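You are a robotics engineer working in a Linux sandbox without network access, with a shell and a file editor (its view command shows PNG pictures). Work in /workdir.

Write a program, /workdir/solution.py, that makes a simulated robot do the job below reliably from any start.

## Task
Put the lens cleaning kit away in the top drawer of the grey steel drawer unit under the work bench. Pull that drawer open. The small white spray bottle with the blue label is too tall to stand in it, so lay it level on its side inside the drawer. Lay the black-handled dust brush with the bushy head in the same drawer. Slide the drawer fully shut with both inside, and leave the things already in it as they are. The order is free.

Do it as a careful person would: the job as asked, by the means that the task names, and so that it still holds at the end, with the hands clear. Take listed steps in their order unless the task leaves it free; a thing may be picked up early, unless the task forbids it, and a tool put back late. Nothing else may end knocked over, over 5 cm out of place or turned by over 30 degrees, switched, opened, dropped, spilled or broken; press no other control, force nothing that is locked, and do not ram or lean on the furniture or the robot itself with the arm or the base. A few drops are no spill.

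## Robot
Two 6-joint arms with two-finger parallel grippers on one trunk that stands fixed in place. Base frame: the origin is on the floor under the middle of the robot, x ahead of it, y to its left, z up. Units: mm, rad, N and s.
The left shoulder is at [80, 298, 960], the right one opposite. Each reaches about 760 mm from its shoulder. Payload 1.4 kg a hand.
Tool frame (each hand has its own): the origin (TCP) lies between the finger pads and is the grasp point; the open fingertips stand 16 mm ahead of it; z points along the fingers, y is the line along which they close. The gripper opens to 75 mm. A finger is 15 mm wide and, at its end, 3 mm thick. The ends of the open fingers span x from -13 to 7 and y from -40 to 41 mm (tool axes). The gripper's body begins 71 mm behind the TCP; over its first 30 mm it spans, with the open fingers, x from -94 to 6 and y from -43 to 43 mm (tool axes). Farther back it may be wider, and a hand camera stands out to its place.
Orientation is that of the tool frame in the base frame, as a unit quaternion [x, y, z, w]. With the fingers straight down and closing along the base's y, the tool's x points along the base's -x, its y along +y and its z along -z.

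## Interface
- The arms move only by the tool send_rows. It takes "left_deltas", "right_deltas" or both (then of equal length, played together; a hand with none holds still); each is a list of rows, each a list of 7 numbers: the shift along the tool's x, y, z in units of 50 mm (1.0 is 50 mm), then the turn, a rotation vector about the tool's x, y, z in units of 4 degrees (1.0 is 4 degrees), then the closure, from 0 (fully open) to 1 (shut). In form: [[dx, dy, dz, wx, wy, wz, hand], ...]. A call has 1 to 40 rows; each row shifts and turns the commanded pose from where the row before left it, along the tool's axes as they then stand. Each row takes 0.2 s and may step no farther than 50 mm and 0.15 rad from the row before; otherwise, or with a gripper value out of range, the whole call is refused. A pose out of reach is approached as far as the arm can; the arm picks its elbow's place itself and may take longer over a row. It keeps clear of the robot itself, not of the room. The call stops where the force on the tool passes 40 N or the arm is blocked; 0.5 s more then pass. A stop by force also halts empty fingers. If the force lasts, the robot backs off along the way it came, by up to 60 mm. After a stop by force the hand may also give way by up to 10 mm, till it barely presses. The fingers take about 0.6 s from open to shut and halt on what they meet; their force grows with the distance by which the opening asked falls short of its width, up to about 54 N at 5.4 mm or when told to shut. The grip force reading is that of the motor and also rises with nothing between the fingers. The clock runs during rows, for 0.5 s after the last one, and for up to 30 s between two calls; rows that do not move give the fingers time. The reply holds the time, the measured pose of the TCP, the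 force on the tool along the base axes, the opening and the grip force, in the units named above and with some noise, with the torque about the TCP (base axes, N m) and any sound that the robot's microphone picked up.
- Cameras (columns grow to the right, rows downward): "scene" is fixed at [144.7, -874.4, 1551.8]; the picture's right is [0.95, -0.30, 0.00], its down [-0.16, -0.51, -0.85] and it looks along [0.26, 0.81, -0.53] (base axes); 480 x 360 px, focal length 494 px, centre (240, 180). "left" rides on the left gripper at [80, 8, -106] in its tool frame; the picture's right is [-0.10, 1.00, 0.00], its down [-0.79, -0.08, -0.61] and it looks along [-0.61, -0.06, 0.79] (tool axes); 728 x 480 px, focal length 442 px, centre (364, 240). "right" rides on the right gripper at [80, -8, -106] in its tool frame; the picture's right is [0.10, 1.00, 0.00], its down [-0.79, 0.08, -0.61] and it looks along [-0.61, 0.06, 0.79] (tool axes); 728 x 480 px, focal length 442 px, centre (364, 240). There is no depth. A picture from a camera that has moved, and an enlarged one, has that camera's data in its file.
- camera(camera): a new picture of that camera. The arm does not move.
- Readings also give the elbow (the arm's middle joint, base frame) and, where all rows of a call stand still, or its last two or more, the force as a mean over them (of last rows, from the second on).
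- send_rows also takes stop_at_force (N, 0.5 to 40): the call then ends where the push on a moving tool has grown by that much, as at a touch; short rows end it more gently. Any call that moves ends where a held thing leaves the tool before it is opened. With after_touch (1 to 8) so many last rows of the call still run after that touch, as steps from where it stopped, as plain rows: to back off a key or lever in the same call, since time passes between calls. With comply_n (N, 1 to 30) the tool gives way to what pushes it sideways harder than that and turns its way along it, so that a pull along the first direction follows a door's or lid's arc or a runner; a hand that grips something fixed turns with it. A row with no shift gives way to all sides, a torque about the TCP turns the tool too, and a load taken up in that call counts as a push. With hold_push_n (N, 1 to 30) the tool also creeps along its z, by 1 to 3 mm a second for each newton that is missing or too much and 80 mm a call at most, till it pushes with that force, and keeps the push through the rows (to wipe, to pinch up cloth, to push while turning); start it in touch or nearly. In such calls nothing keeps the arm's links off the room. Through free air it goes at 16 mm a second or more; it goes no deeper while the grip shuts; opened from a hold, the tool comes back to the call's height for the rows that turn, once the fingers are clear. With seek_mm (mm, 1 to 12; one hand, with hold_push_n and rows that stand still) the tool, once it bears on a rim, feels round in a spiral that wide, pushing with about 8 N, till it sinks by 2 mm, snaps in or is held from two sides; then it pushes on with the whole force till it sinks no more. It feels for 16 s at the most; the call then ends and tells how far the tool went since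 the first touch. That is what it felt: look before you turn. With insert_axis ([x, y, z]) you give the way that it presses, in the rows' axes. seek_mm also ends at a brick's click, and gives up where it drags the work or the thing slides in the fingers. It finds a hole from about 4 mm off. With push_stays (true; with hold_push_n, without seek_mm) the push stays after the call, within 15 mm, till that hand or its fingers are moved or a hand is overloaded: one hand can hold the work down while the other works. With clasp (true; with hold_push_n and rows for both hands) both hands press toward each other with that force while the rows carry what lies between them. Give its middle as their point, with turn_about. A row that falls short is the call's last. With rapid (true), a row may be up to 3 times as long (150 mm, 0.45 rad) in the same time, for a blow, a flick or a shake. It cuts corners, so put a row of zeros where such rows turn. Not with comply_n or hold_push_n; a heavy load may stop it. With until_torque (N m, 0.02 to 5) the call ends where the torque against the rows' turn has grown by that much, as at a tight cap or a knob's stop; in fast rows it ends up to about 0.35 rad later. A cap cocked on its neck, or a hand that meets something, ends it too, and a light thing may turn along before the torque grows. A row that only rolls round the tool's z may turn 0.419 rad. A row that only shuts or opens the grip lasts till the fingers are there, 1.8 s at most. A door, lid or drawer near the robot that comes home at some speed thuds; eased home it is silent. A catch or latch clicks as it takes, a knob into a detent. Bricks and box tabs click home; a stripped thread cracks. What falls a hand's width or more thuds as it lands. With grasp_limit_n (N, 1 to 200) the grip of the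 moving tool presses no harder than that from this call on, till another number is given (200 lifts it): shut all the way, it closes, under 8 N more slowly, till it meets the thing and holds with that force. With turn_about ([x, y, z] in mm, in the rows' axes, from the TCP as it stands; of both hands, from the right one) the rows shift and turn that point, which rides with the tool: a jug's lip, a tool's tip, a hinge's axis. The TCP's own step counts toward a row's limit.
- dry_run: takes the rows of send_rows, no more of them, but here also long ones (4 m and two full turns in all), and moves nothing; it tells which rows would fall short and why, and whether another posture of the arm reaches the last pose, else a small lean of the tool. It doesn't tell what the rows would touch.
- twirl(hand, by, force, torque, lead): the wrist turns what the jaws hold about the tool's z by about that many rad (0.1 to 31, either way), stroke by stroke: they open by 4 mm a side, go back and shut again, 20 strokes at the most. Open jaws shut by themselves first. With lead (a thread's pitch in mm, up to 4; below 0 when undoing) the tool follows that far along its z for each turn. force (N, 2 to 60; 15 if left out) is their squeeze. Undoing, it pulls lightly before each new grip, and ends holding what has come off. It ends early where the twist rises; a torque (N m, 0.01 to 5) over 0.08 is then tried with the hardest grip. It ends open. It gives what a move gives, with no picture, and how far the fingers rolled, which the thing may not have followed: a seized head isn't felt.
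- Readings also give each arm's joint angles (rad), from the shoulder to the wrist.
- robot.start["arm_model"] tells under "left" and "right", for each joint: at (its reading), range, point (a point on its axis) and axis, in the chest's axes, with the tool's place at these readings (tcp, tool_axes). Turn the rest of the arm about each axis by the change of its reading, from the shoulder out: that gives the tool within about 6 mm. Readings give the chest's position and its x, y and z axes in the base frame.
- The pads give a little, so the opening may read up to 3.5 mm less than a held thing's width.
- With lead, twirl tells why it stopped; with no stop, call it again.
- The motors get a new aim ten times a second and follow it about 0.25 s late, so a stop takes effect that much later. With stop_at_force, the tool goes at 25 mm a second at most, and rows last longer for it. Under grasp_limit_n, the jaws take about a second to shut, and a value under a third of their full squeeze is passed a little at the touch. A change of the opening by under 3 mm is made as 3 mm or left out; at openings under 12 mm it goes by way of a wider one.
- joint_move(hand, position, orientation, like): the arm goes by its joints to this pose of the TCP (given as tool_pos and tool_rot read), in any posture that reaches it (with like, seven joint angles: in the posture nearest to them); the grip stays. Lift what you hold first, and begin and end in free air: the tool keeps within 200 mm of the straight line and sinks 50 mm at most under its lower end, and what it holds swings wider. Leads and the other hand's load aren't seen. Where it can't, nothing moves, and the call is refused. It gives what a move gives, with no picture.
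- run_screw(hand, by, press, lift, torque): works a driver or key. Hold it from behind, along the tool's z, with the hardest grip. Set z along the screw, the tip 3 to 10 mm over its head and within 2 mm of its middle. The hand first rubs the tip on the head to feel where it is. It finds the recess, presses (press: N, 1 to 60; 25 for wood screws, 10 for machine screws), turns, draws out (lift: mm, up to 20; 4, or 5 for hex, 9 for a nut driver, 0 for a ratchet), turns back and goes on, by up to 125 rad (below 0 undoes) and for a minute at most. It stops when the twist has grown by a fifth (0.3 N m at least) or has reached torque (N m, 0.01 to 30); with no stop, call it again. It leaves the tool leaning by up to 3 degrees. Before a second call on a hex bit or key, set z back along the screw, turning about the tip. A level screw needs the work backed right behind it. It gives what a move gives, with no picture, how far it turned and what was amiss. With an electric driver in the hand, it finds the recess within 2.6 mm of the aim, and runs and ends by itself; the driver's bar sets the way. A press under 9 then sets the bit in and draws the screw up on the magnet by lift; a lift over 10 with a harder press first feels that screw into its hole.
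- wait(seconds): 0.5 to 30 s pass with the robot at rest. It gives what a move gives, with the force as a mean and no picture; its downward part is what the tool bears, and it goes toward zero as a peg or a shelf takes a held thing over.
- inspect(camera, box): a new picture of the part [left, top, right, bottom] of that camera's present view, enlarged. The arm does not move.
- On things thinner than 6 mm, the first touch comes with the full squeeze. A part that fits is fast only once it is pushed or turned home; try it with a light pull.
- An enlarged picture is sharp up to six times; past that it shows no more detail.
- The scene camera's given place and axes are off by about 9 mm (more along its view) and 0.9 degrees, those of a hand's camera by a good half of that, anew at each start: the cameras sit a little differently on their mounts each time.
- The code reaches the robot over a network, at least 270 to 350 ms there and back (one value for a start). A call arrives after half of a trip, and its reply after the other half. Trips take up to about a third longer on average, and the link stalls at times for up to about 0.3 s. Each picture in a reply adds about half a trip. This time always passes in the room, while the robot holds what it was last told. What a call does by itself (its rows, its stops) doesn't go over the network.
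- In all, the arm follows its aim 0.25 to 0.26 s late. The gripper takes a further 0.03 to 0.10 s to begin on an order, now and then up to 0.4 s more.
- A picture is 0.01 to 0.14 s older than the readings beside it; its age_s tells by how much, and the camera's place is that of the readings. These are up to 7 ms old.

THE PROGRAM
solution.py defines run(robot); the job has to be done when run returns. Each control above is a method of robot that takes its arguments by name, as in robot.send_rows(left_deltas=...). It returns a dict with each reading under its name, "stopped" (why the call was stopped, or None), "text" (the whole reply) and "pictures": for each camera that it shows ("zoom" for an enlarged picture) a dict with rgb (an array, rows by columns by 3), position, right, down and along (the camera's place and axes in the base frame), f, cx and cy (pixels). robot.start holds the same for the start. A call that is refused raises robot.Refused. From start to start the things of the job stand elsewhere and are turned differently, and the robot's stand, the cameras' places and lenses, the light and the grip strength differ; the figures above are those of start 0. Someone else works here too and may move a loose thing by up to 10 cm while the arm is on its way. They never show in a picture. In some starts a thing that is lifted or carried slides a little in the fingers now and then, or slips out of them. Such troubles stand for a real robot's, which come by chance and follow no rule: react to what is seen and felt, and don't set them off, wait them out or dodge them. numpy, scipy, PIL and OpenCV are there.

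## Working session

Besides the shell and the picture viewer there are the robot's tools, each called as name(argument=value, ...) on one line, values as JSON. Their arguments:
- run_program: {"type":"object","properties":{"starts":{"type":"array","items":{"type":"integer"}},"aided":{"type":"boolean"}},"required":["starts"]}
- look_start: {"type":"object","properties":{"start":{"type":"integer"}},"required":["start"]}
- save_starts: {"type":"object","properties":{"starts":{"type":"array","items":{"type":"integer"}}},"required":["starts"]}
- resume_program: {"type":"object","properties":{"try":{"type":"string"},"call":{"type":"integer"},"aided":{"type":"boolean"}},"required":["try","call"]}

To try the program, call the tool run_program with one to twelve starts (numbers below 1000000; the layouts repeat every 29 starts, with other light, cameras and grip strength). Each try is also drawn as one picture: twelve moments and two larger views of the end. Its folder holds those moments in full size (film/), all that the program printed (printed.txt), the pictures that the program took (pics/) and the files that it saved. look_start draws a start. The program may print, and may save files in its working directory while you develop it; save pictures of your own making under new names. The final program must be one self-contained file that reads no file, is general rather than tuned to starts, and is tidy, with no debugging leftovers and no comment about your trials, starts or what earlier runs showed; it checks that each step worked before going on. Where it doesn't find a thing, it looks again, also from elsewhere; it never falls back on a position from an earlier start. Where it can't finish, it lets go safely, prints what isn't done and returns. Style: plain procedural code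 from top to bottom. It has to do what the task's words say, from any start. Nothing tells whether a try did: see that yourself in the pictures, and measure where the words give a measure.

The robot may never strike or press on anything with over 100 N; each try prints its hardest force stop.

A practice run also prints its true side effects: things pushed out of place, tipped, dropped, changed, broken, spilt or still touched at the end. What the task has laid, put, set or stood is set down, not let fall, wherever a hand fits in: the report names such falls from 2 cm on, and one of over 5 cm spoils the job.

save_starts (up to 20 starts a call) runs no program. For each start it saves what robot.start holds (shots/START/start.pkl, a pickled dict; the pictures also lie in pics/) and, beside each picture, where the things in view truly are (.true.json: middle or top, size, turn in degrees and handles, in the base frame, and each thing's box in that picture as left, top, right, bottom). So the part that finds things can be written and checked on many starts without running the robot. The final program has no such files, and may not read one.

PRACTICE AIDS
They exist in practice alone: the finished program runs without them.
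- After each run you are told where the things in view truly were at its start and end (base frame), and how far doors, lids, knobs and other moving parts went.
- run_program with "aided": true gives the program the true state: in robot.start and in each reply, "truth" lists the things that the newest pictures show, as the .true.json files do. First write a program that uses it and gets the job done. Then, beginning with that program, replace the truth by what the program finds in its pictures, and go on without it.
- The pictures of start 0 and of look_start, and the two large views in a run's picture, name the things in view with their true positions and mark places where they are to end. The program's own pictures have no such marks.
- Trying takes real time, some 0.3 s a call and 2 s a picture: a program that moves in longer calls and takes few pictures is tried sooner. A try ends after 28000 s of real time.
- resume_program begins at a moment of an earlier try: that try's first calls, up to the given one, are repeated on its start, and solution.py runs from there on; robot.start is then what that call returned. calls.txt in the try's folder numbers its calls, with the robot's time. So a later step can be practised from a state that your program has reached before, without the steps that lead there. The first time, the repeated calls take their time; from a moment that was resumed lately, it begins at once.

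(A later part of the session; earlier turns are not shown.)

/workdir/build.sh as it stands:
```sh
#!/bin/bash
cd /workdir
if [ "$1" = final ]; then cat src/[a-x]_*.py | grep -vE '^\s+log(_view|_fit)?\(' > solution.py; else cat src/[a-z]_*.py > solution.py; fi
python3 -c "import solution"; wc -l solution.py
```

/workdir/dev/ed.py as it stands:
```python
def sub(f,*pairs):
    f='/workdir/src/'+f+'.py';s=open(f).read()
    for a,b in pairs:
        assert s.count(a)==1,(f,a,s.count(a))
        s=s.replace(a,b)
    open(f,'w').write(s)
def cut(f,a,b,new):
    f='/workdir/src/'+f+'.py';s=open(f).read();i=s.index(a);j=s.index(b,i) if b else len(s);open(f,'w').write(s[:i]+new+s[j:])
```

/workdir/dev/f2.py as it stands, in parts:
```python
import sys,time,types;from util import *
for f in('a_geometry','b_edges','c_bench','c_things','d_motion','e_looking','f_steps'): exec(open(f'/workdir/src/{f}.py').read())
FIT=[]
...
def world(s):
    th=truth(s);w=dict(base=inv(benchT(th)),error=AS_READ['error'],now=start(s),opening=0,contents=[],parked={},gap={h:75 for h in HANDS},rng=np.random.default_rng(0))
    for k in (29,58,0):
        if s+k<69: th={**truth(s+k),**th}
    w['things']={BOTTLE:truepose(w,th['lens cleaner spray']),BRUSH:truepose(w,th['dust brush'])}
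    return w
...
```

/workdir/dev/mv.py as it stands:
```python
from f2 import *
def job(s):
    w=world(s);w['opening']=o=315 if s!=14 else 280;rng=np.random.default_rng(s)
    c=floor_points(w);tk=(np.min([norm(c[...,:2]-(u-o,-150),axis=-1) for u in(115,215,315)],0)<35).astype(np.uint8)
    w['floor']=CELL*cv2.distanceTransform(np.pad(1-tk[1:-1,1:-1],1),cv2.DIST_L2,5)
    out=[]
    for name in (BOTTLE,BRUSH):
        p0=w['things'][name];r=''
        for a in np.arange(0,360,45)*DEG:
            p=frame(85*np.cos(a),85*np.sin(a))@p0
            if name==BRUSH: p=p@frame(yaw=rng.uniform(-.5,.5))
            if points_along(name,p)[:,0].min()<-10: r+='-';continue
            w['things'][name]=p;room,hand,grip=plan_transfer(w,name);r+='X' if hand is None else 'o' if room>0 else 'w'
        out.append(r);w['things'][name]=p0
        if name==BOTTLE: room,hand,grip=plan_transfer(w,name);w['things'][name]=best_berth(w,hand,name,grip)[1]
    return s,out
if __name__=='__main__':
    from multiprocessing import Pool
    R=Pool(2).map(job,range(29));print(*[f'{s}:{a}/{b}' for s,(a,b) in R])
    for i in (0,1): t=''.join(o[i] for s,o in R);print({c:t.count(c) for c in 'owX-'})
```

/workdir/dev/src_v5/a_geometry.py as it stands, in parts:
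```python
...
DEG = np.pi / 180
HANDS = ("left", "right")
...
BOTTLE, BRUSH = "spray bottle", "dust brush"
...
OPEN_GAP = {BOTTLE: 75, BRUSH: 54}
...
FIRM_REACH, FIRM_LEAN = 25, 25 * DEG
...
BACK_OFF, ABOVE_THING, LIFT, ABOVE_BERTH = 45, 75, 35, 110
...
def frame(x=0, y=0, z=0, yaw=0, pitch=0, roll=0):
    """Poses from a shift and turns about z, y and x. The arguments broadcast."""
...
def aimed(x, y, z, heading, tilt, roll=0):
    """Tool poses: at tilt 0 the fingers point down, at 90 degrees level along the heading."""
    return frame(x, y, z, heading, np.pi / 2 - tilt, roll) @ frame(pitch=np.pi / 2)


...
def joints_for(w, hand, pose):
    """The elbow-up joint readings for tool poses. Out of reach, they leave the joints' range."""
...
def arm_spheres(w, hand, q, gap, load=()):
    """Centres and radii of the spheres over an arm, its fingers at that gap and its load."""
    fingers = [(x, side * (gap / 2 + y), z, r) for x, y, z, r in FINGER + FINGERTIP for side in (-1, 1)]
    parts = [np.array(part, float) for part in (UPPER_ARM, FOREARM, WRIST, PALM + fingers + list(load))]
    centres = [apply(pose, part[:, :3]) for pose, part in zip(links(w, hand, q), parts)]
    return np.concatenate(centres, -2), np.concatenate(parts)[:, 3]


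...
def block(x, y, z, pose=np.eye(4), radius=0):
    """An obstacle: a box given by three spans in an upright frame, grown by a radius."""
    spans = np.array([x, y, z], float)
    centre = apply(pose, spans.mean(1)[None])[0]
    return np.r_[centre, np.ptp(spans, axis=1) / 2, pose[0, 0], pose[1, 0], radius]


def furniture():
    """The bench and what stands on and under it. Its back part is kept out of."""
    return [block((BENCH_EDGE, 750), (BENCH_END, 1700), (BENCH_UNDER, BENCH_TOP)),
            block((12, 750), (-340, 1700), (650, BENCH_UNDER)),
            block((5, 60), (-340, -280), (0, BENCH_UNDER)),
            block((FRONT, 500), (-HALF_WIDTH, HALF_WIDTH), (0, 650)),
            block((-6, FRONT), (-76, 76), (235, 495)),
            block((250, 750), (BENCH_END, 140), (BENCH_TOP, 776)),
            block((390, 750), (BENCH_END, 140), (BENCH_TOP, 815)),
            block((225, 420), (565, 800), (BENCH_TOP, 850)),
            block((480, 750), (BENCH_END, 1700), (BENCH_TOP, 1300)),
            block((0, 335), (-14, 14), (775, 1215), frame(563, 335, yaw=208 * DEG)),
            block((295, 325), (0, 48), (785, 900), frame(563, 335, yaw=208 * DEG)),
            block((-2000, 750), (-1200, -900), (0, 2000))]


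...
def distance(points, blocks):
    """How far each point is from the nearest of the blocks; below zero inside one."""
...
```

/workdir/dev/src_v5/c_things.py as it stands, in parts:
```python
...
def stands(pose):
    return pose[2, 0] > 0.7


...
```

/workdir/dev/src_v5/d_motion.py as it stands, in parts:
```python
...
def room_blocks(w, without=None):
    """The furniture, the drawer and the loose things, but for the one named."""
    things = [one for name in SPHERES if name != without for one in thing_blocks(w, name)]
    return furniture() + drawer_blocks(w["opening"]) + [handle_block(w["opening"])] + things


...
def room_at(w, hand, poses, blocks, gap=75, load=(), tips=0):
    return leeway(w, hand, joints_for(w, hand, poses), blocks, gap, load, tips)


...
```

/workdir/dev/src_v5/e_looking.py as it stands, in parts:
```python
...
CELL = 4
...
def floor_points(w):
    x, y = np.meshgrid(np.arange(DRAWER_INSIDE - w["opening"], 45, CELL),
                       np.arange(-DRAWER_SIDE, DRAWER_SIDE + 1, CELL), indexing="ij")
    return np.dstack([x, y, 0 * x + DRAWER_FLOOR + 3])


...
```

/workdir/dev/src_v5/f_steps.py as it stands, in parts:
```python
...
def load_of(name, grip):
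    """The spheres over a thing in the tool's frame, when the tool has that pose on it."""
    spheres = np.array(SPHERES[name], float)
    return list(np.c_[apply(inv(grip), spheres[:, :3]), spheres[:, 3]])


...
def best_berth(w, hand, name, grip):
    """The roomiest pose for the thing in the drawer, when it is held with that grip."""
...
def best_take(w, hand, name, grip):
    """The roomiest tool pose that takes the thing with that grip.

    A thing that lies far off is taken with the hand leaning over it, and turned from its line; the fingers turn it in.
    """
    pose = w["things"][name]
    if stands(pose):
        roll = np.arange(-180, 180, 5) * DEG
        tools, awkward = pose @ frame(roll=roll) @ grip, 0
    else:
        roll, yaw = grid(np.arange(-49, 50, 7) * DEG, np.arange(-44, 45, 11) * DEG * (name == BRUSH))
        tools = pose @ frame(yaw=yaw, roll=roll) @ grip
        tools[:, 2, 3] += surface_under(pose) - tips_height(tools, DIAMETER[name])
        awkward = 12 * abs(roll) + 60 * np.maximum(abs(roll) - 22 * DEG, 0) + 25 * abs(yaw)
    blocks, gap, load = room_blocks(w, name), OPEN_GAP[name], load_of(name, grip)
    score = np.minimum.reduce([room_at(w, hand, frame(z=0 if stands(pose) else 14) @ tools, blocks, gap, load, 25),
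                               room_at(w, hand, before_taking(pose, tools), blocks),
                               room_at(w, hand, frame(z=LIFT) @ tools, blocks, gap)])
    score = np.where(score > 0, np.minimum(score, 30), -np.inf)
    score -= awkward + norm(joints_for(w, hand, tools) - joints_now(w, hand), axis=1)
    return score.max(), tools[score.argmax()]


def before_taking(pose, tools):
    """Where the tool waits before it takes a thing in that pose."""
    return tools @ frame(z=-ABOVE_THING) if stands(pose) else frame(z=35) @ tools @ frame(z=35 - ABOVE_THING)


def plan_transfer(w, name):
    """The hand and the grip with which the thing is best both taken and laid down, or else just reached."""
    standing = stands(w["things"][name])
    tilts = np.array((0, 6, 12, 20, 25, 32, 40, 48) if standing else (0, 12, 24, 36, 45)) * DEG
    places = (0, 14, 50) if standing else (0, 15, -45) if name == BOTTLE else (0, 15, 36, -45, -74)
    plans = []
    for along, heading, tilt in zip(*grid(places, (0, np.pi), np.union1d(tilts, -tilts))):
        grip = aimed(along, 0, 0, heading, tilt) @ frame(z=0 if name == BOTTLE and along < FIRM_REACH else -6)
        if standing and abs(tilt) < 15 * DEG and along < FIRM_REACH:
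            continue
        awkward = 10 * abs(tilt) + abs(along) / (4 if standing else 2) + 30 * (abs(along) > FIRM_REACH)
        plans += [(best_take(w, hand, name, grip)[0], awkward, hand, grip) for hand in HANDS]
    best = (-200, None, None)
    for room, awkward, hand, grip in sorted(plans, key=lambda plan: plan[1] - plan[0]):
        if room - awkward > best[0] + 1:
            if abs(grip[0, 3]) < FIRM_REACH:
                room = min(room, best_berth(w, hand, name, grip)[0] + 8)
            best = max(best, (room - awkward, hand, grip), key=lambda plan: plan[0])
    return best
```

```bash
cd /workdir/dev && export OMP_NUM_THREADS=1 && python3 - <<'E'
from ed import *
sub('a_geometry',("block((0, 335), (-14, 14), (775, 1215)","block((0, 345), (-14, 14), (775, 1215)"))
sub('f_steps',("""    blocks, gap, load = room_blocks(w, name), OPEN_GAP[name], load_of(name, grip)
    score = np.minimum.reduce([room_at(w, hand, frame(z=0 if stands(pose) else 14) @ tools, blocks, gap, load, 25),
                               room_at(w, hand, before_taking(pose, tools), blocks),
                               room_at(w, hand, frame(z=LIFT) @ tools, blocks, gap)])
""","""    score = np.minimum.reduce([room, room_at(w, hand, before_taking(pose, tools), blocks),
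                               room_at(w, hand, frame(z=LIFT) @ tools, blocks, gap)])
"""),
("""    pose = w["things"][name]
    if stands(pose):
        roll = np.arange(-180, 180, 5) * DEG
        tools, awkward = pose @ frame(roll=roll) @ grip, 0
""","""    pose, blocks, gap = w["things"][name], room_blocks(w, name), OPEN_GAP[name]
    if stands(pose):
        tools, awkward = pose @ frame(roll=np.arange(-180, 180, 5) * DEG) @ grip, 0
        room = np.minimum(*(room_at(w, hand, tools @ frame(z=-back), blocks) for back in (0, ABOVE_THING / 2)))
"""),
("""+ 25 * abs(yaw)
""","""+ 25 * abs(yaw)
        room = room_at(w, hand, frame(z=14) @ tools, blocks, gap, load_of(name, grip), 25)
"""))
E
time python3 f2.py 'range(29)' > f2_v6.txt; cut -c1-200 f2_v6.txt
```

```text
0 l10>320  | l 28 29 +0 gz -40 gx-1 lean 0 mis 0 berth [-141.   90.] -112 | l 28 15 +2 gz -24 gx1 lean 0 mis -0 berth [-121.  -30.] 68 | l10>0  3s
1 r10>169 l22>320  | r 27 27 +0 gz -32 gx-1 lean 0 mis 0 berth [-181.  -10.] -67 | r 22 14 +0 gz -0 gx1 lean 21 mis -0 berth [-101.   10.] -67 | l22>151 l10>0  3s
2 r10>320  | l 28 27 +0 gz -20 gx-1 lean 0 mis 0 berth [-121.  110.] -135 | l 13 11 +-4 gz 45 gx-1 lean -21 mis 20 berth [-181.  -30.] -135 | r10>0  3s
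3 l10>320  | l 28 31 +0 gz -20 gx-1 lean 0 mis 0 berth [-161.   10.] -90 | r 28 15 +2 gz -24 gx1 lean 0 mis -0 berth [-81.  10.] -90 | l10>0  3s
4 l10>169 l22>320  | l 28 24 +0 gz -40 gx-1 lean 0 mis 0 berth [-181.   10.] 68 | r 28 21 +-4 gz 36 gx-1 lean 0 mis 0 berth [-101.  -30.] 45 | l22>151 l10>0  3s
5 l10>188 l22>320  | l 28 31 +0 gz -20 gx-1 lean 0 mis 0 berth [-161.   70.] -90 | r -11 11 +-0 gz 0 gx-1 lean 42 mis -0 berth [-161.  -50.] -22 | l22>151 l10>0  3s
6 l10>207 l22>320  | l 28 29 +0 gz -40 gx-1 lean 0 mis 0 berth [-161.   10.] 90 | r 27 13 +-4 gz 36 gx-1 lean 7 mis -0 berth [-81.  50.] 90 | l22>151 l10>0  3s
7 r10>320  | l 28 31 +0 gz -48 gx1 lean -0 mis -0 berth [-161.  -10.] 90 | l 27 15 +4 gz -36 gx1 lean 7 mis -0 berth [-81.  10.] 90 | r10>0  3s
8 r10>320  | l 29 21 +0 gz -40 gx-1 lean -0 mis 0 berth [-101.  110.] -135 | l -4 12 +-4 gz 45 gx-1 lean 35 mis 9 berth [-161.  -10.] -67 | r10>0  3s
9 r10>320  | r 28 31 +0 gz -20 gx-1 lean -0 mis 0 berth [-161.  -10.] 90 | l 28 17 +2 gz -24 gx1 lean 0 mis -0 berth [-101.   30.] 90 | r10>0  3s
10 r10>320  | r 28 31 +0 gz -32 gx-1 lean -0 mis 0 berth [-161.  -10.] 90 | l 25 18 +-1 gz 12 gx-1 lean -14 mis -0 berth [-101.   50.] -90 | r10>0  3s
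11 l10>207 l22>320  | l 28 29 +0 gz -40 gx-1 lean 0 mis 0 berth [-141.   90.] -112 | l 23 26 +4 gz -45 gx1 lean -21 mis -0 berth [-101.  -10.] -135 | l22>151 l10>0  3s
12 l10>320  | l 28 31 +0 gz -20 gx-1 lean 0 mis 0 berth [-161.  -10.] 90 | r 29 15 +-2 gz 24 gx-1 lean 0 mis 0 berth [-81.  30.] 90 | l10>0  3s
13 l10>320  | l 28 31 +0 gz -20 gx-1 lean 0 mis 0 berth [-161.  -10.] 90 | r 29 17 +-2 gz 24 gx-1 lean 0 mis 0 berth [-101.   50.] 90 | l10>0  3s
14 r10>282 l22>301  | r 28 31 +0 gz -32 gx-1 lean -0 mis 0 berth [-142.2   10. ] -90 | l 15 11 +-0 gz 0 gx-1 lean 21 mis 10 berth [-142.2  130. ] 0 | r10>0  3s
15 l10>320  | r 22 14 +14 gz -25 gx-1 lean 0 mis 0 berth [-101.  -50.] 158 | r 24 14 +0 gz -0 gx1 lean -14 mis -0 berth [-161.   30.] 158 | l10>0  3s
16 l10>320  | l 28 31 +0 gz -40 gx1 lean -0 mis -0 berth [-161.  -10.] 90 | l 28 19 +-0 gz 0 gx-1 lean 0 mis 0 berth [-101.   70.] -90 | l10>0  3s
17 r10>169 l22>320  | l 28 31 +0 gz -20 gx-1 lean 0 mis 0 berth [-161.   50.] -90 | r 23 15 +1 gz -12 gx1 lean 21 mis -0 berth [-81.  70.] -90 | l22>151 r10>0  3s
18 l10>320  | r 26 15 +0 gz -32 gx-1 lean 0 mis 0 berth [-101.  -70.] 180 | r 28 20 +4 gz -36 gx1 lean 0 mis -0 berth [-161.   50.] -112 | l10>0  3s
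19 r10>320  | r 28 29 +0 gz -20 gx-1 lean -0 mis 0 berth [-141.   10.] 112 | l 7 8 +4 gz -45 gx1 lean 28 mis 10 berth [-81.  50.] 135 | r10>0  3s
20 r10>320  | l 28 31 +0 gz -40 gx1 lean -0 mis -0 berth [-161.  -10.] 90 | l 22 18 +-1 gz 12 gx-1 lean 21 mis 0 berth [-101.   50.] -90 | r10>0  3s
21 r10>320  | r 28 31 +0 gz -20 gx-1 lean -0 mis 0 berth [-161.  -10.] 90 | l 22 17 +2 gz -24 gx1 lean 21 mis -0 berth [-101.   30.] 90 | r10>0  3s
22 l10>207 l22>320  | l 27 31 +0 gz -25 gx-1 lean -0 mis 0 berth [-161.   90.] -90 | l 29 23 +-0 gz 0 gx-1 lean 0 mis -0 berth [-101.   10.] -90 | l22>151 l10>0  3s
23 l10>320  | r 28 18 +0 gz -25 gx-1 lean 0 mis 0 berth [-121.  -30.] -135 | l 25 16 +4 gz -45 gx1 lean -14 mis -0 berth [-161.   50.] -112 | l10>0  3s
24 r10>320  | r 28 31 +0 gz -32 gx-1 lean -0 mis 0 berth [-161.  -10.] 90 | l 22 23 +0 gz -0 gx1 lean -21 mis -0 berth [-101.   90.] 90 | r10>0  3s
25 l10>169 l22>320  | r 28 29 +0 gz -20 gx-1 lean 0 mis 0 berth [-181.  -10.] -67 | r 27 26 +2 gz -24 gx1 lean -7 mis -0 berth [-101.   70.] -90 | l22>151 l10>0  3s
26 r10>151 l22>320  | l 26 29 +0 gz -32 gx-1 lean 0 mis 0 berth [-141.   70.] -112 | r 22 17 +0 gz -0 gx1 lean 21 mis -0 berth [-161.  -50.] 180 | l22>151 r10>0  3s
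27 l10>320  | r 28 24 +0 gz -25 gx-1 lean 0 mis 0 berth [-121.  -10.] -135 | r 29 29 +-0 gz 0 gx-1 lean 0 mis 0 berth [-181.   50.] 68 | l10>0  3s
28 l10>320  | r 22 14 +14 gz -25 gx-1 lean 0 mis 0 berth [-101.  -50.] -158 | r 28 17 +-4 gz 36 gx-1 lean 0 mis -0 berth [-161.   30.] 68 | l10>0  3s
real	0m46.470s
user	1m22.427s
sys	0m0.407s
```

```bash
cd /workdir && grep -h " plan " runs/01[5-9]*/log.txt runs/020*/log.txt | grep bottle | awk '{print "along",$8,"tilt",$10}' | sort | uniq -c; cd dev; export OMP_NUM_THREADS=1; cat > dr2.py <<'E'
from f2 import *
def job(s):
    w=world(s);w['opening']=o=315 if s!=14 else 295
    c=floor_points(w);tk=(np.min([norm(c[...,:2]-(u-o,-150),axis=-1) for u in(115,215,315)],0)<35).astype(np.uint8)
    w['floor']=CELL*cv2.distanceTransform(np.pad(1-tk[1:-1,1:-1],1),cv2.DIST_L2,5)
    out=f'{s}'
    for hand in HANDS:
      for h,sg in ((0,-1),(np.pi,1),(0,1),(np.pi,-1)):
        r=''
        for t in (20,25,32,40,48):
            g=aimed(0,0,0,h,sg*t*DEG)
            if g[0,2]>0: continue
            a,tool=best_take(w,hand,BOTTLE,g)
            if a>5:
                F=furniture()[9:11];cs,rs=arm_spheres(w,hand,joints_for(w,hand,tool@frame(z=-np.linspace(0,75,6))),75)
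                r+=f' {t}:{a:.0f}/{best_berth(w,hand,BOTTLE,g)[0]:.0f}/d{(distance(cs,F)-rs).min():.0f}'
        if r: out+=f' | {hand[0]} gx{g[0,0]:+.0f}'+r
    return out
if __name__=='__main__':
    from multiprocessing import Pool
    for x in Pool(2).map(job,[0,4,6,7,8,11,16,20,21,25]): print(x)
E
python3 dr2.py
```

```text
      2 along 0.0 tilt -0.0
     36 along 0.0 tilt -20.0
      6 along 0.0 tilt -25.0
     35 along 0.0 tilt -32.0
      1 along 0.0 tilt -36.0
      3 along 14.0 tilt -20.0
      1 along 14.0 tilt -25.0
      8 along 51.2 tilt -12.0
0 | l gx-1 25:8/31/d101 32:27/31/d98 40:28/29/d91 48:28/20/d68 | l gx+1 32:13/31/d96 40:28/31/d97 48:28/31/d94
4 | l gx-1 25:8/29/d48 32:27/29/d55 40:28/24/d66
6 | l gx-1 25:8/31/d139 32:27/31/d132 40:28/29/d127
7 | l gx-1 25:8/24/d79 32:27/12/d79 40:28/7/d76 48:28/3/d57 | l gx+1 32:13/31/d82 40:26/31/d83 48:28/31/d87
8 | l gx-1 25:8/31/d142 32:27/24/d141 40:29/17/d129 48:29/12/d119 | l gx+1 32:13/31/d150 40:27/31/d150 48:28/31/d151
11 | l gx-1 25:8/31/d95 32:27/31/d87 40:28/29/d84
16 | l gx-1 25:8/31/d18 32:26/31/d29 40:28/31/d32 48:28/29/d29 | l gx+1 32:14/31/d94 40:28/31/d94 48:29/27/d89
20 | l gx-1 25:8/12/d19 32:27/11/d29 40:28/5/d32 48:28/-2/d40 | l gx+1 32:13/31/d111 40:28/31/d110 48:28/31/d110
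21 | l gx-1 20:28/16/d180 25:28/12/d180 32:28/12/d179 40:28/6/d179 48:29/2/d174 | l gx+1 25:9/31/d186 32:21/31/d186 40:28/31/d34 48:29/31/d32 | r gx-1 20:28/31/d165 25:28/31/d162 32:28/31/d167 40:28/31/d173
25 | l gx-1 20:28/31/d190 25:28/31/d185 32:28/29/d181 40:29/27/d188 48:29/17/d176 | l gx+1 32:13/31/d131 40:28/31/d131 48:28/31/d131 | r gx-1 20:28/29/d190 25:28/28/d188 32:28/24/d185
```

```bash
cd /workdir/dev && export OMP_NUM_THREADS=1 && python3 - <<'E'
from ed import *
sub('f_steps',("""        awkward = 10 * abs(tilt) + abs(along) / (4 if standing else 2) + 30 * (abs(along) > FIRM_REACH)
""","""        awkward = 20 * abs(tilt) + abs(along) / 4 if standing else 10 * abs(tilt) + abs(along) / 2
        awkward += 30 * (abs(along) > FIRM_REACH)
"""))
E
time python3 f2.py 'range(29)' > f2_v6.txt; diff <(cut -d'|' -f2 f2_v5.txt | awk '{print NR-1,$1,$4,$6,$7}') <(cut -d'|' -f2 f2_v6.txt| awk '{print NR-1,$1,$4,$6,$7}'); cut -d'|' -f2 f2_v6.txt | awk '{printf "%s:%s/%s ",NR-1,$2,$3}'; echo; cut -d'|' -f3 f2_v6.txt | awk '{printf "%s:%s/%s ",NR-1,$2,$3}'; time python3 mv.py
```

```text
11c11
< 10 r +0 -25 gx-1
---
> 10 r +0 -32 gx-1
15c15
< 14 r +0 -25 gx-1
---
> 14 r +0 -32 gx-1
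17c17
< 16 l +0 -32 gx1
---
> 16 l +0 -32 gx-1
21,24c21,24
< 20 l +0 -32 gx-1
< 21 l +0 -20 gx-1
< 22 l +0 -20 gx-1
< 23 r +0 -20 gx-1
---
> 20 l +0 -40 gx1
> 21 r +0 -20 gx-1
> 22 l +0 -25 gx-1
> 23 r +0 -25 gx-1
26c26
< 25 l +0 -20 gx-1
---
> 25 r +0 -20 gx-1
28c28
< 27 r +0 -20 gx-1
---
> 27 r +0 -25 gx-1
0:27/31 1:27/27 2:28/27 3:28/31 4:27/29 5:28/31 6:27/31 7:27/15 8:27/24 9:28/31 10:28/31 11:27/31 12:28/31 13:28/31 14:28/31 15:22/14 16:26/31 17:28/31 18:26/15 19:28/29 20:28/31 21:28/31 22:27/31 23:28/18 24:28/31 25:28/29 26:26/29 27:28/24 28:22/14 
0:28/16 1:22/14 2:13/11 3:28/15 4:28/21 5:-11/11 6:27/13 7:27/8 8:-4/15 9:28/17 10:25/18 11:23/12 12:29/15 13:29/17 14:15/11 15:24/14 16:28/15 17:23/15 18:28/20 19:7/8 20:22/18 21:22/17 22:29/23 23:25/16 24:22/23 25:27/26 26:22/17 27:29/29 28:28/17 0:oooooooo/ooo---oo 1:wwooooow/wwoooooo 2:oooo-ooo/wwoo-www 3:owo---oo/ooo-o-oo 4:woooooow/woo---oo 5:ooo---oo/wwwoooww 6:woooooow/wwo---oo 7:oooooooo/ooooooww 8:oooooooo/woo---ww 9:ooo---oo/woooooow 10:oooooooo/ooo---oo 11:woooooow/wwoo-oow 12:woo---oo/oooooooo 13:ooo---oo/oooooooo 14:oooooooo/oooooooo 15:wXXwoooo/ooo---oo 16:oooooooo/ooo----o 17:ooo---oo/wooooooo 18:wXXooooo/oooooooo 19:ooo---oo/wo----ww 20:oooooooo/oo-----w 21:oooo-ooo/ooo--oww 22:oooo-ooo/ooo--ooo 23:ooo---oo/oooooooo 24:oooooooo/ooooooow 25:oooo-ooo/ooo---oo 26:XXooooow/ooo---oo 27:oooo-ooo/oooooooo 28:wXXwoooo/ooo---oo
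{'o': 178, 'w': 17, 'X': 8, '-': 29}
{'o': 151, 'w': 33, 'X': 0, '-': 48}
real	0m47.466s
user	1m24.570s
sys	0m0.434s

real	3m35.:00s
user	6m28.870s
sys	0m1.468s
```

```bash
cd /workdir && ./build.sh && python3 -c "print([1160+k for k in (20,16,21,25,10,14,22,23,27,7)], 1160%29)"; cd dev; export OMP_NUM_THREADS=1; sed 's#/workdir/src/#/workdir/dev/src_v5/#' f2.py > f2old.py; sed 's/from f2 /from f2old /; s/range(29))/[15,18,26,28])/' mv.py > mvold.py; python3 mvold.py
```

```text
1702 solution.py
[1180, 1176, 1181, 1185, 1170, 1174, 1182, 1183, 1187, 1167] 0
15:wXXwoooo/ooo---oo 18:oXXooooo/oooooooo 26:XwoooooX/ooo---oo 28:wXXwoooo/ooo---oo
{'o': 19, 'w': 5, 'X': 8, '-': 0}
{'o': 23, 'w': 0, 'X': 0, '-': 9}
```

run_program(starts=[1006,1180,1176,1181,1185,1170,1174,1182,1183,1187], aided=true)

```text
start 1006: the program ran to its end; ended at 466 s after 216 calls; force stops 0; side effects: none; picture: runs/026_start1006/film.png
truly, at the start (base frame, mm): top drawer middle [688.0, 202.0, 560.0], slid to 0.0 (shut 0.0, open 380.0); lens cleaner spray middle [614.0, 196.0, 801.0], turned 110.0 degrees; dust brush middle [621.0, 53.0, 756.0], turned -115.0 degrees; ultra-wide lens middle [241.0, 620.0, 771.0], turned -63.0 degrees; wide-angle lens front cap middle [134.0, 707.0, 841.0], turned -18.0 degrees; right cupboard door middle [617.0, 515.0, 990.0], turned to 118.0 degrees (shut 0.0, open 128.0); cupboard wing latch middle [598.0, 377.0, 1172.0], turned to 90.0 degrees (shut 0.0, open 90.0); macro lens aperture ring middle [581.0, 863.0, 1004.0], turned to 0.0 degrees (shut 0.0, open 60.0); macro lens middle [581.0, 863.0, 1030.0], turned -38.0 degrees; lens cleaner pump head middle [614.0, 196.0, 875.0], slid to -0.0 (shut 0.0, open 5.0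); macro lens focus ring middle [581.0, 863.0, 1066.0], turned to 0.0 degrees (shut 0.0, open 120.0); camera battery middle [666.0, 319.0, 750.0], turned -18.0 degrees; macro lens front cap middle [581.0, 863.0, 1073.0], turned -38.0 degrees
truly, at the end (base frame, mm): top drawer middle [688.0, 202.0, 560.0], slid to 0.1 (shut 0.0, open 380.0); lens cleaner spray middle [670.0, 146.0, 563.0], turned -129.0 degrees; dust brush middle [568.0, 228.0, 559.0], turned 5.0 degrees; cupboard wing latch middle [598.0, 377.0, 1172.0], turned to 90.0 degrees (shut 0.0, open 90.0); right cupboard door middle [617.0, 515.0, 990.0], turned to 118.0 degrees (shut 0.0, open 128.0)
truly, parts that move: top drawer slides from 0 (shut) to 380 (open) mm: 0 at the start, 0 to 311.7 on the way, 0.1 at the end; right cupboard door turns from 0 (shut) to 128 (open) degrees: 118 at the start, 118 to 118 on the way, 118 at the end; cupboard wing latch turns from 0 (shut) to 90 (open) degrees: 90 at the start, 90 to 90 on the way, 90 at the end; macro lens aperture ring turns from 0 (shut) to 60 (open) degrees: 0 at the start, 0 to 0 on the way, 0 at the end; lens cleaner pump head slides from 0 (shut) to 5 (open) mm: -0 at the start, -0 to -0 on the way, -0 at the end; macro lens focus ring turns from 0 (shut) to 120 (open) degrees: 0 at the start, 0 to 0 on the way, 0 at the end; second drawer slides from 0 (shut) to 380 (open) mm: 0 at the start, 0 to 0 on the way, 0 at the end; third drawer slides from 0 (shut) to 380 (open) mm: 0 at the start, 0 to 0 on the way, 0 at the end

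start 1180: the program ran to its end; ended at 506 s after 237 calls; force stops 0; side effects: none; picture: runs/026_start1180/film.png
truly, at the start (base frame, mm): top drawer middle [688.0, 202.0, 560.0], slid to 0.0 (shut 0.0, open 380.0); lens cleaner spray middle [614.0, 196.0, 801.0], turned 110.0 degrees; dust brush middle [621.0, 53.0, 756.0], turned -115.0 degrees; ultra-wide lens front cap middle [241.0, 620.0, 799.0], turned -63.0 degrees; ultra-wide lens focus ring middle [241.0, 620.0, 787.0], turned to 0.0 degrees (shut 0.0, open 120.0); ultra-wide lens middle [241.0, 620.0, 771.0], turned -63.0 degrees; wide-angle lens front cap middle [134.0, 707.0, 841.0], turned -18.0 degrees; reportage lens front cap middle [243.0, 736.0, 829.0], turned -30.0 degrees; wide-angle lens focus ring middle [134.0, 707.0, 804.0], turned to 0.0 degrees (shut 0.0, open 120.0); reportage lens focus ring middle [243.0, 736.0, 799.0], turned to 0.0 degrees (shut 0.0, open 120.0); wide-angle lens middle [134.0, 707.0, 792.0], turned -18.0 degrees; reportage lens middle [243.0, 736.0, 786.0], turned -30.0 degrees; right cupboard door middle [617.0, 515.0, 990.0], turned to 118.0 degrees (shut 0.0, open 128.0); cupboard wing latch middle [598.0, 377.0, 1172.0], turned to 90.0 degrees (shut 0.0, open 90.0)
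truly, at the end (base frame, mm): top drawer middle [688.0, 202.0, 560.0], slid to 0.1 (shut 0.0, open 380.0); lens cleaner spray middle [693.0, 119.0, 563.0], turned -129.0 degrees; dust brush middle [647.0, 234.0, 555.0], turned 4.0 degrees; cupboard wing latch middle [598.0, 377.0, 1172.0], turned to 90.0 degrees (shut 0.0, open 90.0); right cupboard door middle [617.0, 515.0, 990.0], turned to 118.0 degrees (shut 0.0, open 128.0)
truly, parts that move: top drawer slides from 0 (shut) to 380 (open) mm: 0 at the start, 0 to 313.4 on the way, 0.1 at the end; ultra-wide lens focus ring turns from 0 (shut) to 120 (open) degrees: 0 at the start, 0 to 0 on the way, 0 at the end; wide-angle lens focus ring turns from 0 (shut) to 120 (open) degrees: 0 at the start, 0 to 0 on the way, 0 at the end; reportage lens focus ring turns from 0 (shut) to 120 (open) degrees: 0 at the start, 0 to 0 on the way, 0 at the end; right cupboard door turns from 0 (shut) to 128 (open) degrees: 118 at the start, 118 to 118 on the way, 118 at the end; cupboard wing latch turns from 0 (shut) to 90 (open) degrees: 90 at the start, 90 to 90 on the way, 90 at the end; lens cleaner pump head slides from 0 (shut) to 5 (open) mm: -0 at the start, -0 to -0 on the way, -0 at the end; second drawer slides from 0 (shut) to 380 (open) mm: 0 at the start, 0 to 0 on the way, 0 at the end

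start 1176: the program ran to its end; ended at 413 s after 206 calls; force stops 0; side effects: none; picture: runs/026_start1176/film.png
truly, at the start (base frame, mm): top drawer middle [394.0, 636.0, 560.0], slid to 0.0 (shut 0.0, open 380.0); lens cleaner spray middle [279.0, 579.0, 801.0], turned -33.0 degrees; dust brush middle [471.0, 484.0, 756.0], turned 85.0 degrees; lens cleaner pump head middle [279.0, 579.0, 875.0], slid to -0.0 (shut 0.0, open 5.0); right cupboard door middle [151.0, 846.0, 990.0], turned to 118.0 degrees (shut 0.0, open 128.0); camera battery middle [307.0, 718.0, 750.0], turned 18.0 degrees; red card case lid middle [315.0, 805.0, 754.0], turned to -0.0 degrees (shut 0.0, open 125.0); red card case middle [315.0, 805.0, 746.0], turned 8.0 degrees; small lens hood middle [452.0, 721.0, 757.0], turned 8.0 degrees; camera lens cap middle [408.0, 820.0, 772.0], turned -2.0 degrees; camera power dial middle [375.0, 883.0, 815.0], turned to 0.0 degrees (shut 0.0, open 45.0); ultra-wide lens front cap middle [-214.0, 710.0, 799.0], turned -27.0 degrees
truly, at the end (base frame, mm): top drawer middle [394.0, 636.0, 560.0], slid to 0.0 (shut 0.0, open 380.0); wide-angle lens front cap middle [-352.0, 716.0, 841.0], turned 18.0 degrees; reportage lens front cap middle [-281.0, 804.0, 829.0], turned 6.0 degrees; ultra-wide lens front cap middle [-214.0, 710.0, 799.0], turned -27.0 degrees; ultra-wide lens focus ring middle [-214.0, 710.0, 787.0], turned to 0.0 degrees (shut 0.0, open 120.0); wide-angle lens focus ring middle [-352.0, 716.0, 804.0], turned to 0.0 degrees (shut 0.0, open 120.0); reportage lens focus ring middle [-281.0, 804.0, 799.0], turned to 0.0 degrees (shut 0.0, open 120.0); wide-angle lens middle [-352.0, 716.0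, 792.0], turned 18.0 degrees; ultra-wide lens middle [-214.0, 710.0, 771.0], turned -27.0 degrees; reportage lens middle [-281.0, 804.0, 786.0], turned 6.0 degrees; ultra-wide lens aperture ring middle [-214.0, 710.0, 760.0], turned to 0.0 degrees (shut 0.0, open 51.0); left cupboard door middle [-463.0, 1011.0, 990.0], turned to 0.0 degrees (shut 0.0, open 125.0); rear lens cap middle [-214.0, 710.0, 747.0], turned -27.0 degrees
truly, parts that move: top drawer slides from 0 (shut) to 380 (open) mm: 0 at the start, 0 to 311.7 on the way, 0 at the end; lens cleaner pump head slides from 0 (shut) to 5 (open) mm: -0 at the start, -0 to -0 on the way, -0 at the end; right cupboard door turns from 0 (shut) to 128 (open) degrees: 118 at the start, 118 to 118 on the way, 118 at the end; red card case lid turns from 0 (shut) to 125 (open) degrees: -0 at the start, -0 to -0 on the way, -0 at the end; camera power dial turns from 0 (shut) to 45 (open) degrees: 0 at the start, 0 to 0 on the way, 0 at the end; ultra-wide lens focus ring turns from 0 (shut) to 120 (open) degrees: 0 at the start, 0 to 0 on the way, 0 at the end; wide-angle lens focus ring turns from 0 (shut) to 120 (open) degrees: 0 at the start, 0 to 0 on the way, 0 at the end; reportage lens focus ring turns from 0 (shut) to 120 (open) degrees: 0 at the start, 0 to 0 on the way, 0 at the end

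start 1181: the program ran to its end; ended at 472 s after 217 calls; force stops 0; side effects: none; picture: runs/026_start1181/film.png
truly, at the start (base frame, mm): top drawer middle [706.0, 219.0, 560.0], slid to 0.0 (shut 0.0, open 380.0); lens cleaner spray middle [461.0, 223.0, 801.0], turned 140.0 degrees; dust brush middle [645.0, 86.0, 756.0], turned 118.0 degrees; lens cleaner pump head middle [461.0, 223.0, 875.0], slid to -0.0 (shut 0.0, open 5.0); camera battery middle [692.0, 337.0, 750.0], turned -21.0 degrees
truly, at the end (base frame, mm): top drawer middle [706.0, 219.0, 560.0], slid to 0.1 (shut 0.0, open 380.0); lens cleaner spray middle [683.0, 170.0, 563.0], turned -132.0 degrees; dust brush middle [695.0, 242.0, 559.0], turned 140.0 degrees
truly, parts that move: top drawer slides from 0 (shut) to 380 (open) mm: 0 at the start, 0 to 313 on the way, 0.1 at the end; lens cleaner pump head slides from 0 (shut) to 5 (open) mm: -0 at the start, -0 to -0 on the way, -0 at the end; right cupboard door turns from 0 (shut) to 128 (open) degrees: 118 at the start, 118 to 118 on the way, 118 at the end; second drawer slides from 0 (shut) to 380 (open) mm: 0 at the start, 0 to 0 on the way, 0 at the end; third drawer slides from 0 (shut) to 380 (open) mm: 0 at the start, 0 to 0 on the way, 0 at the end; red card case lid turns from 0 (shut) to 125 (open) degrees: -0 at the start, -0 to -0 on the way, -0 at the end; camera power dial turns from 0 (shut) to 45 (open) degrees: 0 at the start, 0 to 0 on the way, 0 at the end; camera battery door turns from 0 (shut) to 120 (open) degrees: 0 at the start, 0 to 0 on the way, 0 at the end

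start 1185: the program ran to its end; ended at 610 s after 279 calls; force stops 0; side effects: none; picture: runs/026_start1185/film.png
truly, at the start (base frame, mm): top drawer middle [748.0, 23.0, 560.0], slid to 0.0 (shut 0.0, open 380.0); lens cleaner spray middle [594.0, 128.0, 801.0], turned 91.0 degrees; dust brush middle [594.0, -79.0, 756.0], turned -127.0 degrees; lens cleaner pump head middle [594.0, 128.0, 875.0], slid to -0.0 (shut 0.0, open 5.0)
truly, at the end (base frame, mm): top drawer middle [748.0, 23.0, 560.0], slid to 0.1 (shut 0.0, open 380.0); lens cleaner spray middle [698.0, 66.0, 563.0], turned 1.0 degrees; dust brush middle [784.0, 62.0, 559.0], turned -90.0 degrees
truly, parts that move: top drawer slides from 0 (shut) to 380 (open) mm: 0 at the start, 0 to 312.9 on the way, 0.1 at the end; lens cleaner pump head slides from 0 (shut) to 5 (open) mm: -0 at the start, -0 to -0 on the way, -0 at the end; second drawer slides from 0 (shut) to 380 (open) mm: 0 at the start, 0 to 0 on the way, 0 at the end; third drawer slides from 0 (shut) to 380 (open) mm: 0 at the start, 0 to 0 on the way, 0 at the end; red card case lid turns from 0 (shut) to 125 (open) degrees: -0 at the start, -0 to -0 on the way, -0 at the end; right cupboard door turns from 0 (shut) to 128 (open) degrees: 118 at the start, 118 to 118 on the way, 118 at the end; camera power dial turns from 0 (shut) to 45 (open) degrees: 0 at the start, 0 to 0 on the way, 0 at the end; shutter button slides from 0 (shut) to 2 (open) mm: -0 at the start, -0 to -0 on the way, -0 at the end

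start 1170: the program ran to its end; ended at 492 s after 221 calls; force stops 0; side effects: none; picture: runs/026_start1170/film.png
truly, at the start (base frame, mm): top drawer middle [635.0, 170.0, 560.0], slid to 0.0 (shut 0.0, open 380.0); lens cleaner spray middle [426.0, 196.0, 801.0], turned -177.0 degrees; dust brush middle [562.0, 66.0, 756.0], turned 35.0 degrees; ultra-wide lens front cap middle [217.0, 617.0, 799.0], turned -67.0 degrees; ultra-wide lens focus ring middle [217.0, 617.0, 787.0], turned to 0.0 degrees (shut 0.0, open 120.0); ultra-wide lens middle [217.0, 617.0, 771.0], turned -67.0 degrees; wide-angle lens front cap middle [116.0, 711.0, 841.0], turned -22.0 degrees; right cupboard door middle [585.0, 487.0, 990.0], turned to 118.0 degrees (shut 0.0, open 128.0); reportage lens focus ring middle [227.0, 732.0, 799.0], turned to 0.0 degrees (shut 0.0, open 120.0); reportage lens middle [227.0, 732.0, 786.0], turned -34.0 degrees; lens cleaner pump head middle [426.0, 196.0, 875.0], slid to -0.0 (shut 0.0, open 5.0); wide-angle lens focus ring middle [116.0, 711.0, 804.0], turned to 0.0 degrees (shut 0.0, open 120.0); wide-angle lens middle [116.0, 711.0, 792.0], turned -22.0 degrees; cupboard wing latch middle [557.0, 350.0, 1172.0], turned to 90.0 degrees (shut 0.0, open 90.0)
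truly, at the end (base frame, mm): top drawer middle [635.0, 170.0, 560.0], slid to -0.0 (shut 0.0, open 380.0); lens cleaner spray middle [611.0, 146.0, 563.0], turned 25.0 degrees; dust brush middle [514.0, 220.0, 559.0], turned -154.0 degrees; cupboard wing latch middle [557.0, 350.0, 1172.0], turned to 90.0 degrees (shut 0.0, open 90.0); right cupboard door middle [585.0, 487.0, 990.0], turned to 118.0 degrees (shut 0.0, open 128.0)
truly, parts that move: top drawer slides from 0 (shut) to 380 (open) mm: 0 at the start, 0 to 316.2 on the way, -0 at the end; ultra-wide lens focus ring turns from 0 (shut) to 120 (open) degrees: 0 at the start, 0 to 0 on the way, 0 at the end; right cupboard door turns from 0 (shut) to 128 (open) degrees: 118 at the start, 118 to 118 on the way, 118 at the end; reportage lens focus ring turns from 0 (shut) to 120 (open) degrees: 0 at the start, 0 to 0 on the way, 0 at the end; lens cleaner pump head slides from 0 (shut) to 5 (open) mm: -0 at the start, -0 to -0 on the way, -0 at the end; wide-angle lens focus ring turns from 0 (shut) to 120 (open) degrees: 0 at the start, 0 to 0 on the way, 0 at the end; cupboard wing latch turns from 0 (shut) to 90 (open) degrees: 90 at the start, 90 to 90 on the way, 90 at the end; second drawer slides from 0 (shut) to 380 (open) mm: 0 at the start, 0 to 0 on the way, 0 at the end

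start 1174: the program ran to its end; ended at 482 s after 217 calls; force stops 0; side effects: none; picture: runs/026_start1174/film.png
truly, at the start (base frame, mm): top drawer middle [647.0, 194.0, 560.0], slid to 0.0 (shut 0.0, open 380.0); lens cleaner spray middle [495.0, 203.0, 801.0], turned -31.0 degrees; dust brush middle [581.0, 82.0, 756.0], turned -66.0 degrees; lens cleaner pump head middle [495.0, 203.0, 875.0], slid to -0.0 (shut 0.0, open 5.0); camera battery middle [646.0, 314.0, 750.0], turned -28.0 degrees; right cupboard door middle [631.0, 515.0, 990.0], turned to 118.0 degrees (shut 0.0, open 128.0); small lens hood middle [749.0, 212.0, 757.0], turned -38.0 degrees; red card case lid middle [714.0, 369.0, 754.0], turned to -0.0 degrees (shut 0.0, open 125.0)
truly, at the end (base frame, mm): top drawer middle [646.0, 194.0, 560.0], slid to 0.1 (shut 0.0, open 380.0)
truly, parts that move: top drawer slides from 0 (shut) to 380 (open) mm: 0 at the start, 0 to 276.9 on the way, 0.1 at the end; lens cleaner pump head slides from 0 (shut) to 5 (open) mm: -0 at the start, -0 to -0 on the way, -0 at the end; right cupboard door turns from 0 (shut) to 128 (open) degrees: 118 at the start, 118 to 118 on the way, 118 at the end; red card case lid turns from 0 (shut) to 125 (open) degrees: -0 at the start, -0 to -0 on the way, -0 at the end; second drawer slides from 0 (shut) to 380 (open) mm: 0 at the start, 0 to 0 on the way, 0 at the end; third drawer slides from 0 (shut) to 380 (open) mm: 0 at the start, 0 to 0 on the way, 0 at the end; camera power dial turns from 0 (shut) to 45 (open) degrees: 0 at the start, 0 to 0 on the way, 0 at the end; shutter button slides from 0 (shut) to 2 (open) mm: -0 at the start, -0 to -0 on the way, -0 at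 the end

start 1182: the program ran to its end; ended at 548 s after 286 calls; force stops 0; side effects: none; picture: runs/026_start1182/film.png
truly, at the start (base frame, mm): top drawer middle [230.0, 693.0, 560.0], slid to 0.0 (shut 0.0, open 380.0); lens cleaner spray middle [267.0, 510.0, 801.0], turned -39.0 degrees; dust brush middle [365.0, 621.0, 756.0], turned 1.0 degrees; lens cleaner pump head middle [267.0, 510.0, 875.0], slid to -0.0 (shut 0.0, open 5.0); camera battery middle [111.0, 692.0, 750.0], turned 62.0 degrees; small lens hood middle [213.0, 795.0, 757.0], turned 52.0 degrees; red card case lid middle [56.0, 761.0, 754.0], turned to -0.0 degrees (shut 0.0, open 125.0); red card case middle [56.0, 761.0, 746.0], turned 52.0 degrees; camera lens cap middle [113.0, 836.0, 772.0], turned 42.0 degrees; right cupboard door middle [-91.0, 678.0, 990.0], turned to 118.0 degrees (shut 0.0, open 128.0); pen middle [258.0, 854.0, 745.0], turned 126.0 degrees; compact camera middle [87.0, 870.0, 775.0], turned 42.0 degrees; camera battery door middle [130.0, 927.0, 777.0], turned to 0.0 degrees (shut 0.0, open 120.0); gear log book middle [315.0, 959.0, 746.0], turned 38.0 degrees
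truly, at the end (base frame, mm): top drawer middle [230.0, 693.0, 560.0], slid to 0.1 (shut 0.0, open 380.0)
truly, parts that move: top drawer slides from 0 (shut) to 380 (open) mm: 0 at the start, 0 to 315 on the way, 0.1 at the end; lens cleaner pump head slides from 0 (shut) to 5 (open) mm: -0 at the start, -0 to -0 on the way, -0 at the end; red card case lid turns from 0 (shut) to 125 (open) degrees: -0 at the start, -0 to -0 on the way, -0 at the end; right cupboard door turns from 0 (shut) to 128 (open) degrees: 118 at the start, 118 to 118 on the way, 118 at the end; camera battery door turns from 0 (shut) to 120 (open) degrees: 0 at the start, 0 to 0 on the way, 0 at the end; second drawer slides from 0 (shut) to 380 (open) mm: 0 at the start, 0 to 0 on the way, 0 at the end; third drawer slides from 0 (shut) to 380 (open) mm: 0 at the start, 0 to 0 on the way, 0 at the end; shutter button slides from 0 (shut) to 2 (open) mm: -0 at the start, -0 to -0 on the way, -0 at the end
Putting the dust brush away: the left arm was stopped (stopped in row 8 (left hand): the held thing left the tool).

start 1183: the program ran to its end; ended at 495 s after 233 calls; force stops 0; side effects: none; picture: runs/026_start1183/film.png
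truly, at the start (base frame, mm): top drawer middle [573.0, -344.0, 560.0], slid to 0.0 (shut 0.0, open 380.0); lens cleaner spray middle [669.0, -156.0, 801.0], turned -75.0 degrees; dust brush middle [411.0, -252.0, 756.0], turned 169.0 degrees; pen middle [452.0, -455.0, 745.0], turned -92.0 degrees; lens cleaner pump head middle [669.0, -156.0, 875.0], slid to -0.0 (shut 0.0, open 5.0); small lens hood middle [524.0, -435.0, 757.0], turned -166.0 degrees; gear log book middle [343.0, -502.0, 746.0], turned 180.0 degrees
truly, at the end (base frame, mm): top drawer middle [573.0, -344.0, 560.0], slid to 0.1 (shut 0.0, open 380.0); desk lamp middle [367.0, -852.0, 968.0], turned 174.0 degrees
truly, parts that move: top drawer slides from 0 (shut) to 380 (open) mm: 0 at the start, 0 to 312.2 on the way, 0.1 at the end; lens cleaner pump head slides from 0 (shut) to 5 (open) mm: -0 at the start, -0 to -0 on the way, -0 at the end; second drawer slides from 0 (shut) to 380 (open) mm: 0 at the start, 0 to 0 on the way, 0 at the end; third drawer slides from 0 (shut) to 380 (open) mm: 0 at the start, 0 to 0 on the way, 0 at the end; red card case lid turns from 0 (shut) to 125 (open) degrees: -0 at the start, -0 to -0 on the way, -0 at the end; right cupboard door turns from 0 (shut) to 128 (open) degrees: 118 at the start, 118 to 118 on the way, 118 at the end; shutter button slides from 0 (shut) to 2 (open) mm: -0 at the start, -0 to -0 on the way, -0 at the end; camera battery door turns from 0 (shut) to 120 (open) degrees: 0 at the start, 0 to 0 on the way, 0 at the end

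start 1187: the program ran to its end; ended at 496 s after 254 calls; force stops 0; side effects: none; picture: runs/026_start1187/film.png
truly, at the start (base frame, mm): top drawer middle [450.0, -469.0, 560.0], slid to 0.0 (shut 0.0, open 380.0); lens cleaner spray middle [638.0, -315.0, 801.0], turned -172.0 degrees; dust brush middle [384.0, -405.0, 756.0], turned -9.0 degrees; gear log book middle [223.0, -632.0, 746.0], turned -179.0 degrees; pen middle [331.0, -582.0, 745.0], turned -91.0 degrees; small lens hood middle [403.0, -561.0, 757.0], turned -165.0 degrees; camera battery door middle [390.0, -717.0, 777.0], turned to 0.0 degrees (shut 0.0, open 120.0); camera lens cap middle [458.0, -654.0, 772.0], turned -175.0 degrees; compact camera middle [459.0, -697.0, 775.0], turned -175.0 degrees; camera power dial middle [499.0, -712.0, 815.0], turned to 0.0 degrees (shut 0.0, open 45.0)
truly, at the end (base frame, mm): top drawer middle [450.0, -469.0, 560.0], slid to 0.1 (shut 0.0, open 380.0)
truly, parts that move: top drawer slides from 0 (shut) to 380 (open) mm: 0 at the start, 0 to 320.6 on the way, 0.1 at the end; camera battery door turns from 0 (shut) to 120 (open) degrees: 0 at the start, 0 to 0 on the way, 0 at the end; camera power dial turns from 0 (shut) to 45 (open) degrees: 0 at the start, 0 to 0 on the way, 0 at the end; lens cleaner pump head slides from 0 (shut) to 5 (open) mm: -0 at the start, -0 to -0 on the way, -0 at the end; second drawer slides from 0 (shut) to 380 (open) mm: 0 at the start, 0 to 0 on the way, 0 at the end; cupboard wing latch turns from 0 (shut) to 90 (open) degrees: 90 at the start, 90 to 90 on the way, 90 at the end; third drawer slides from 0 (shut) to 380 (open) mm: 0 at the start, 0 to 0 on the way, 0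 at the end; red card case lid turns from 0 (shut) to 125 (open) degrees: -0 at the start, -0 to -0 on the way, -0 at the end
Putting the dust brush away: the dust brush isn't between the fingers.
```

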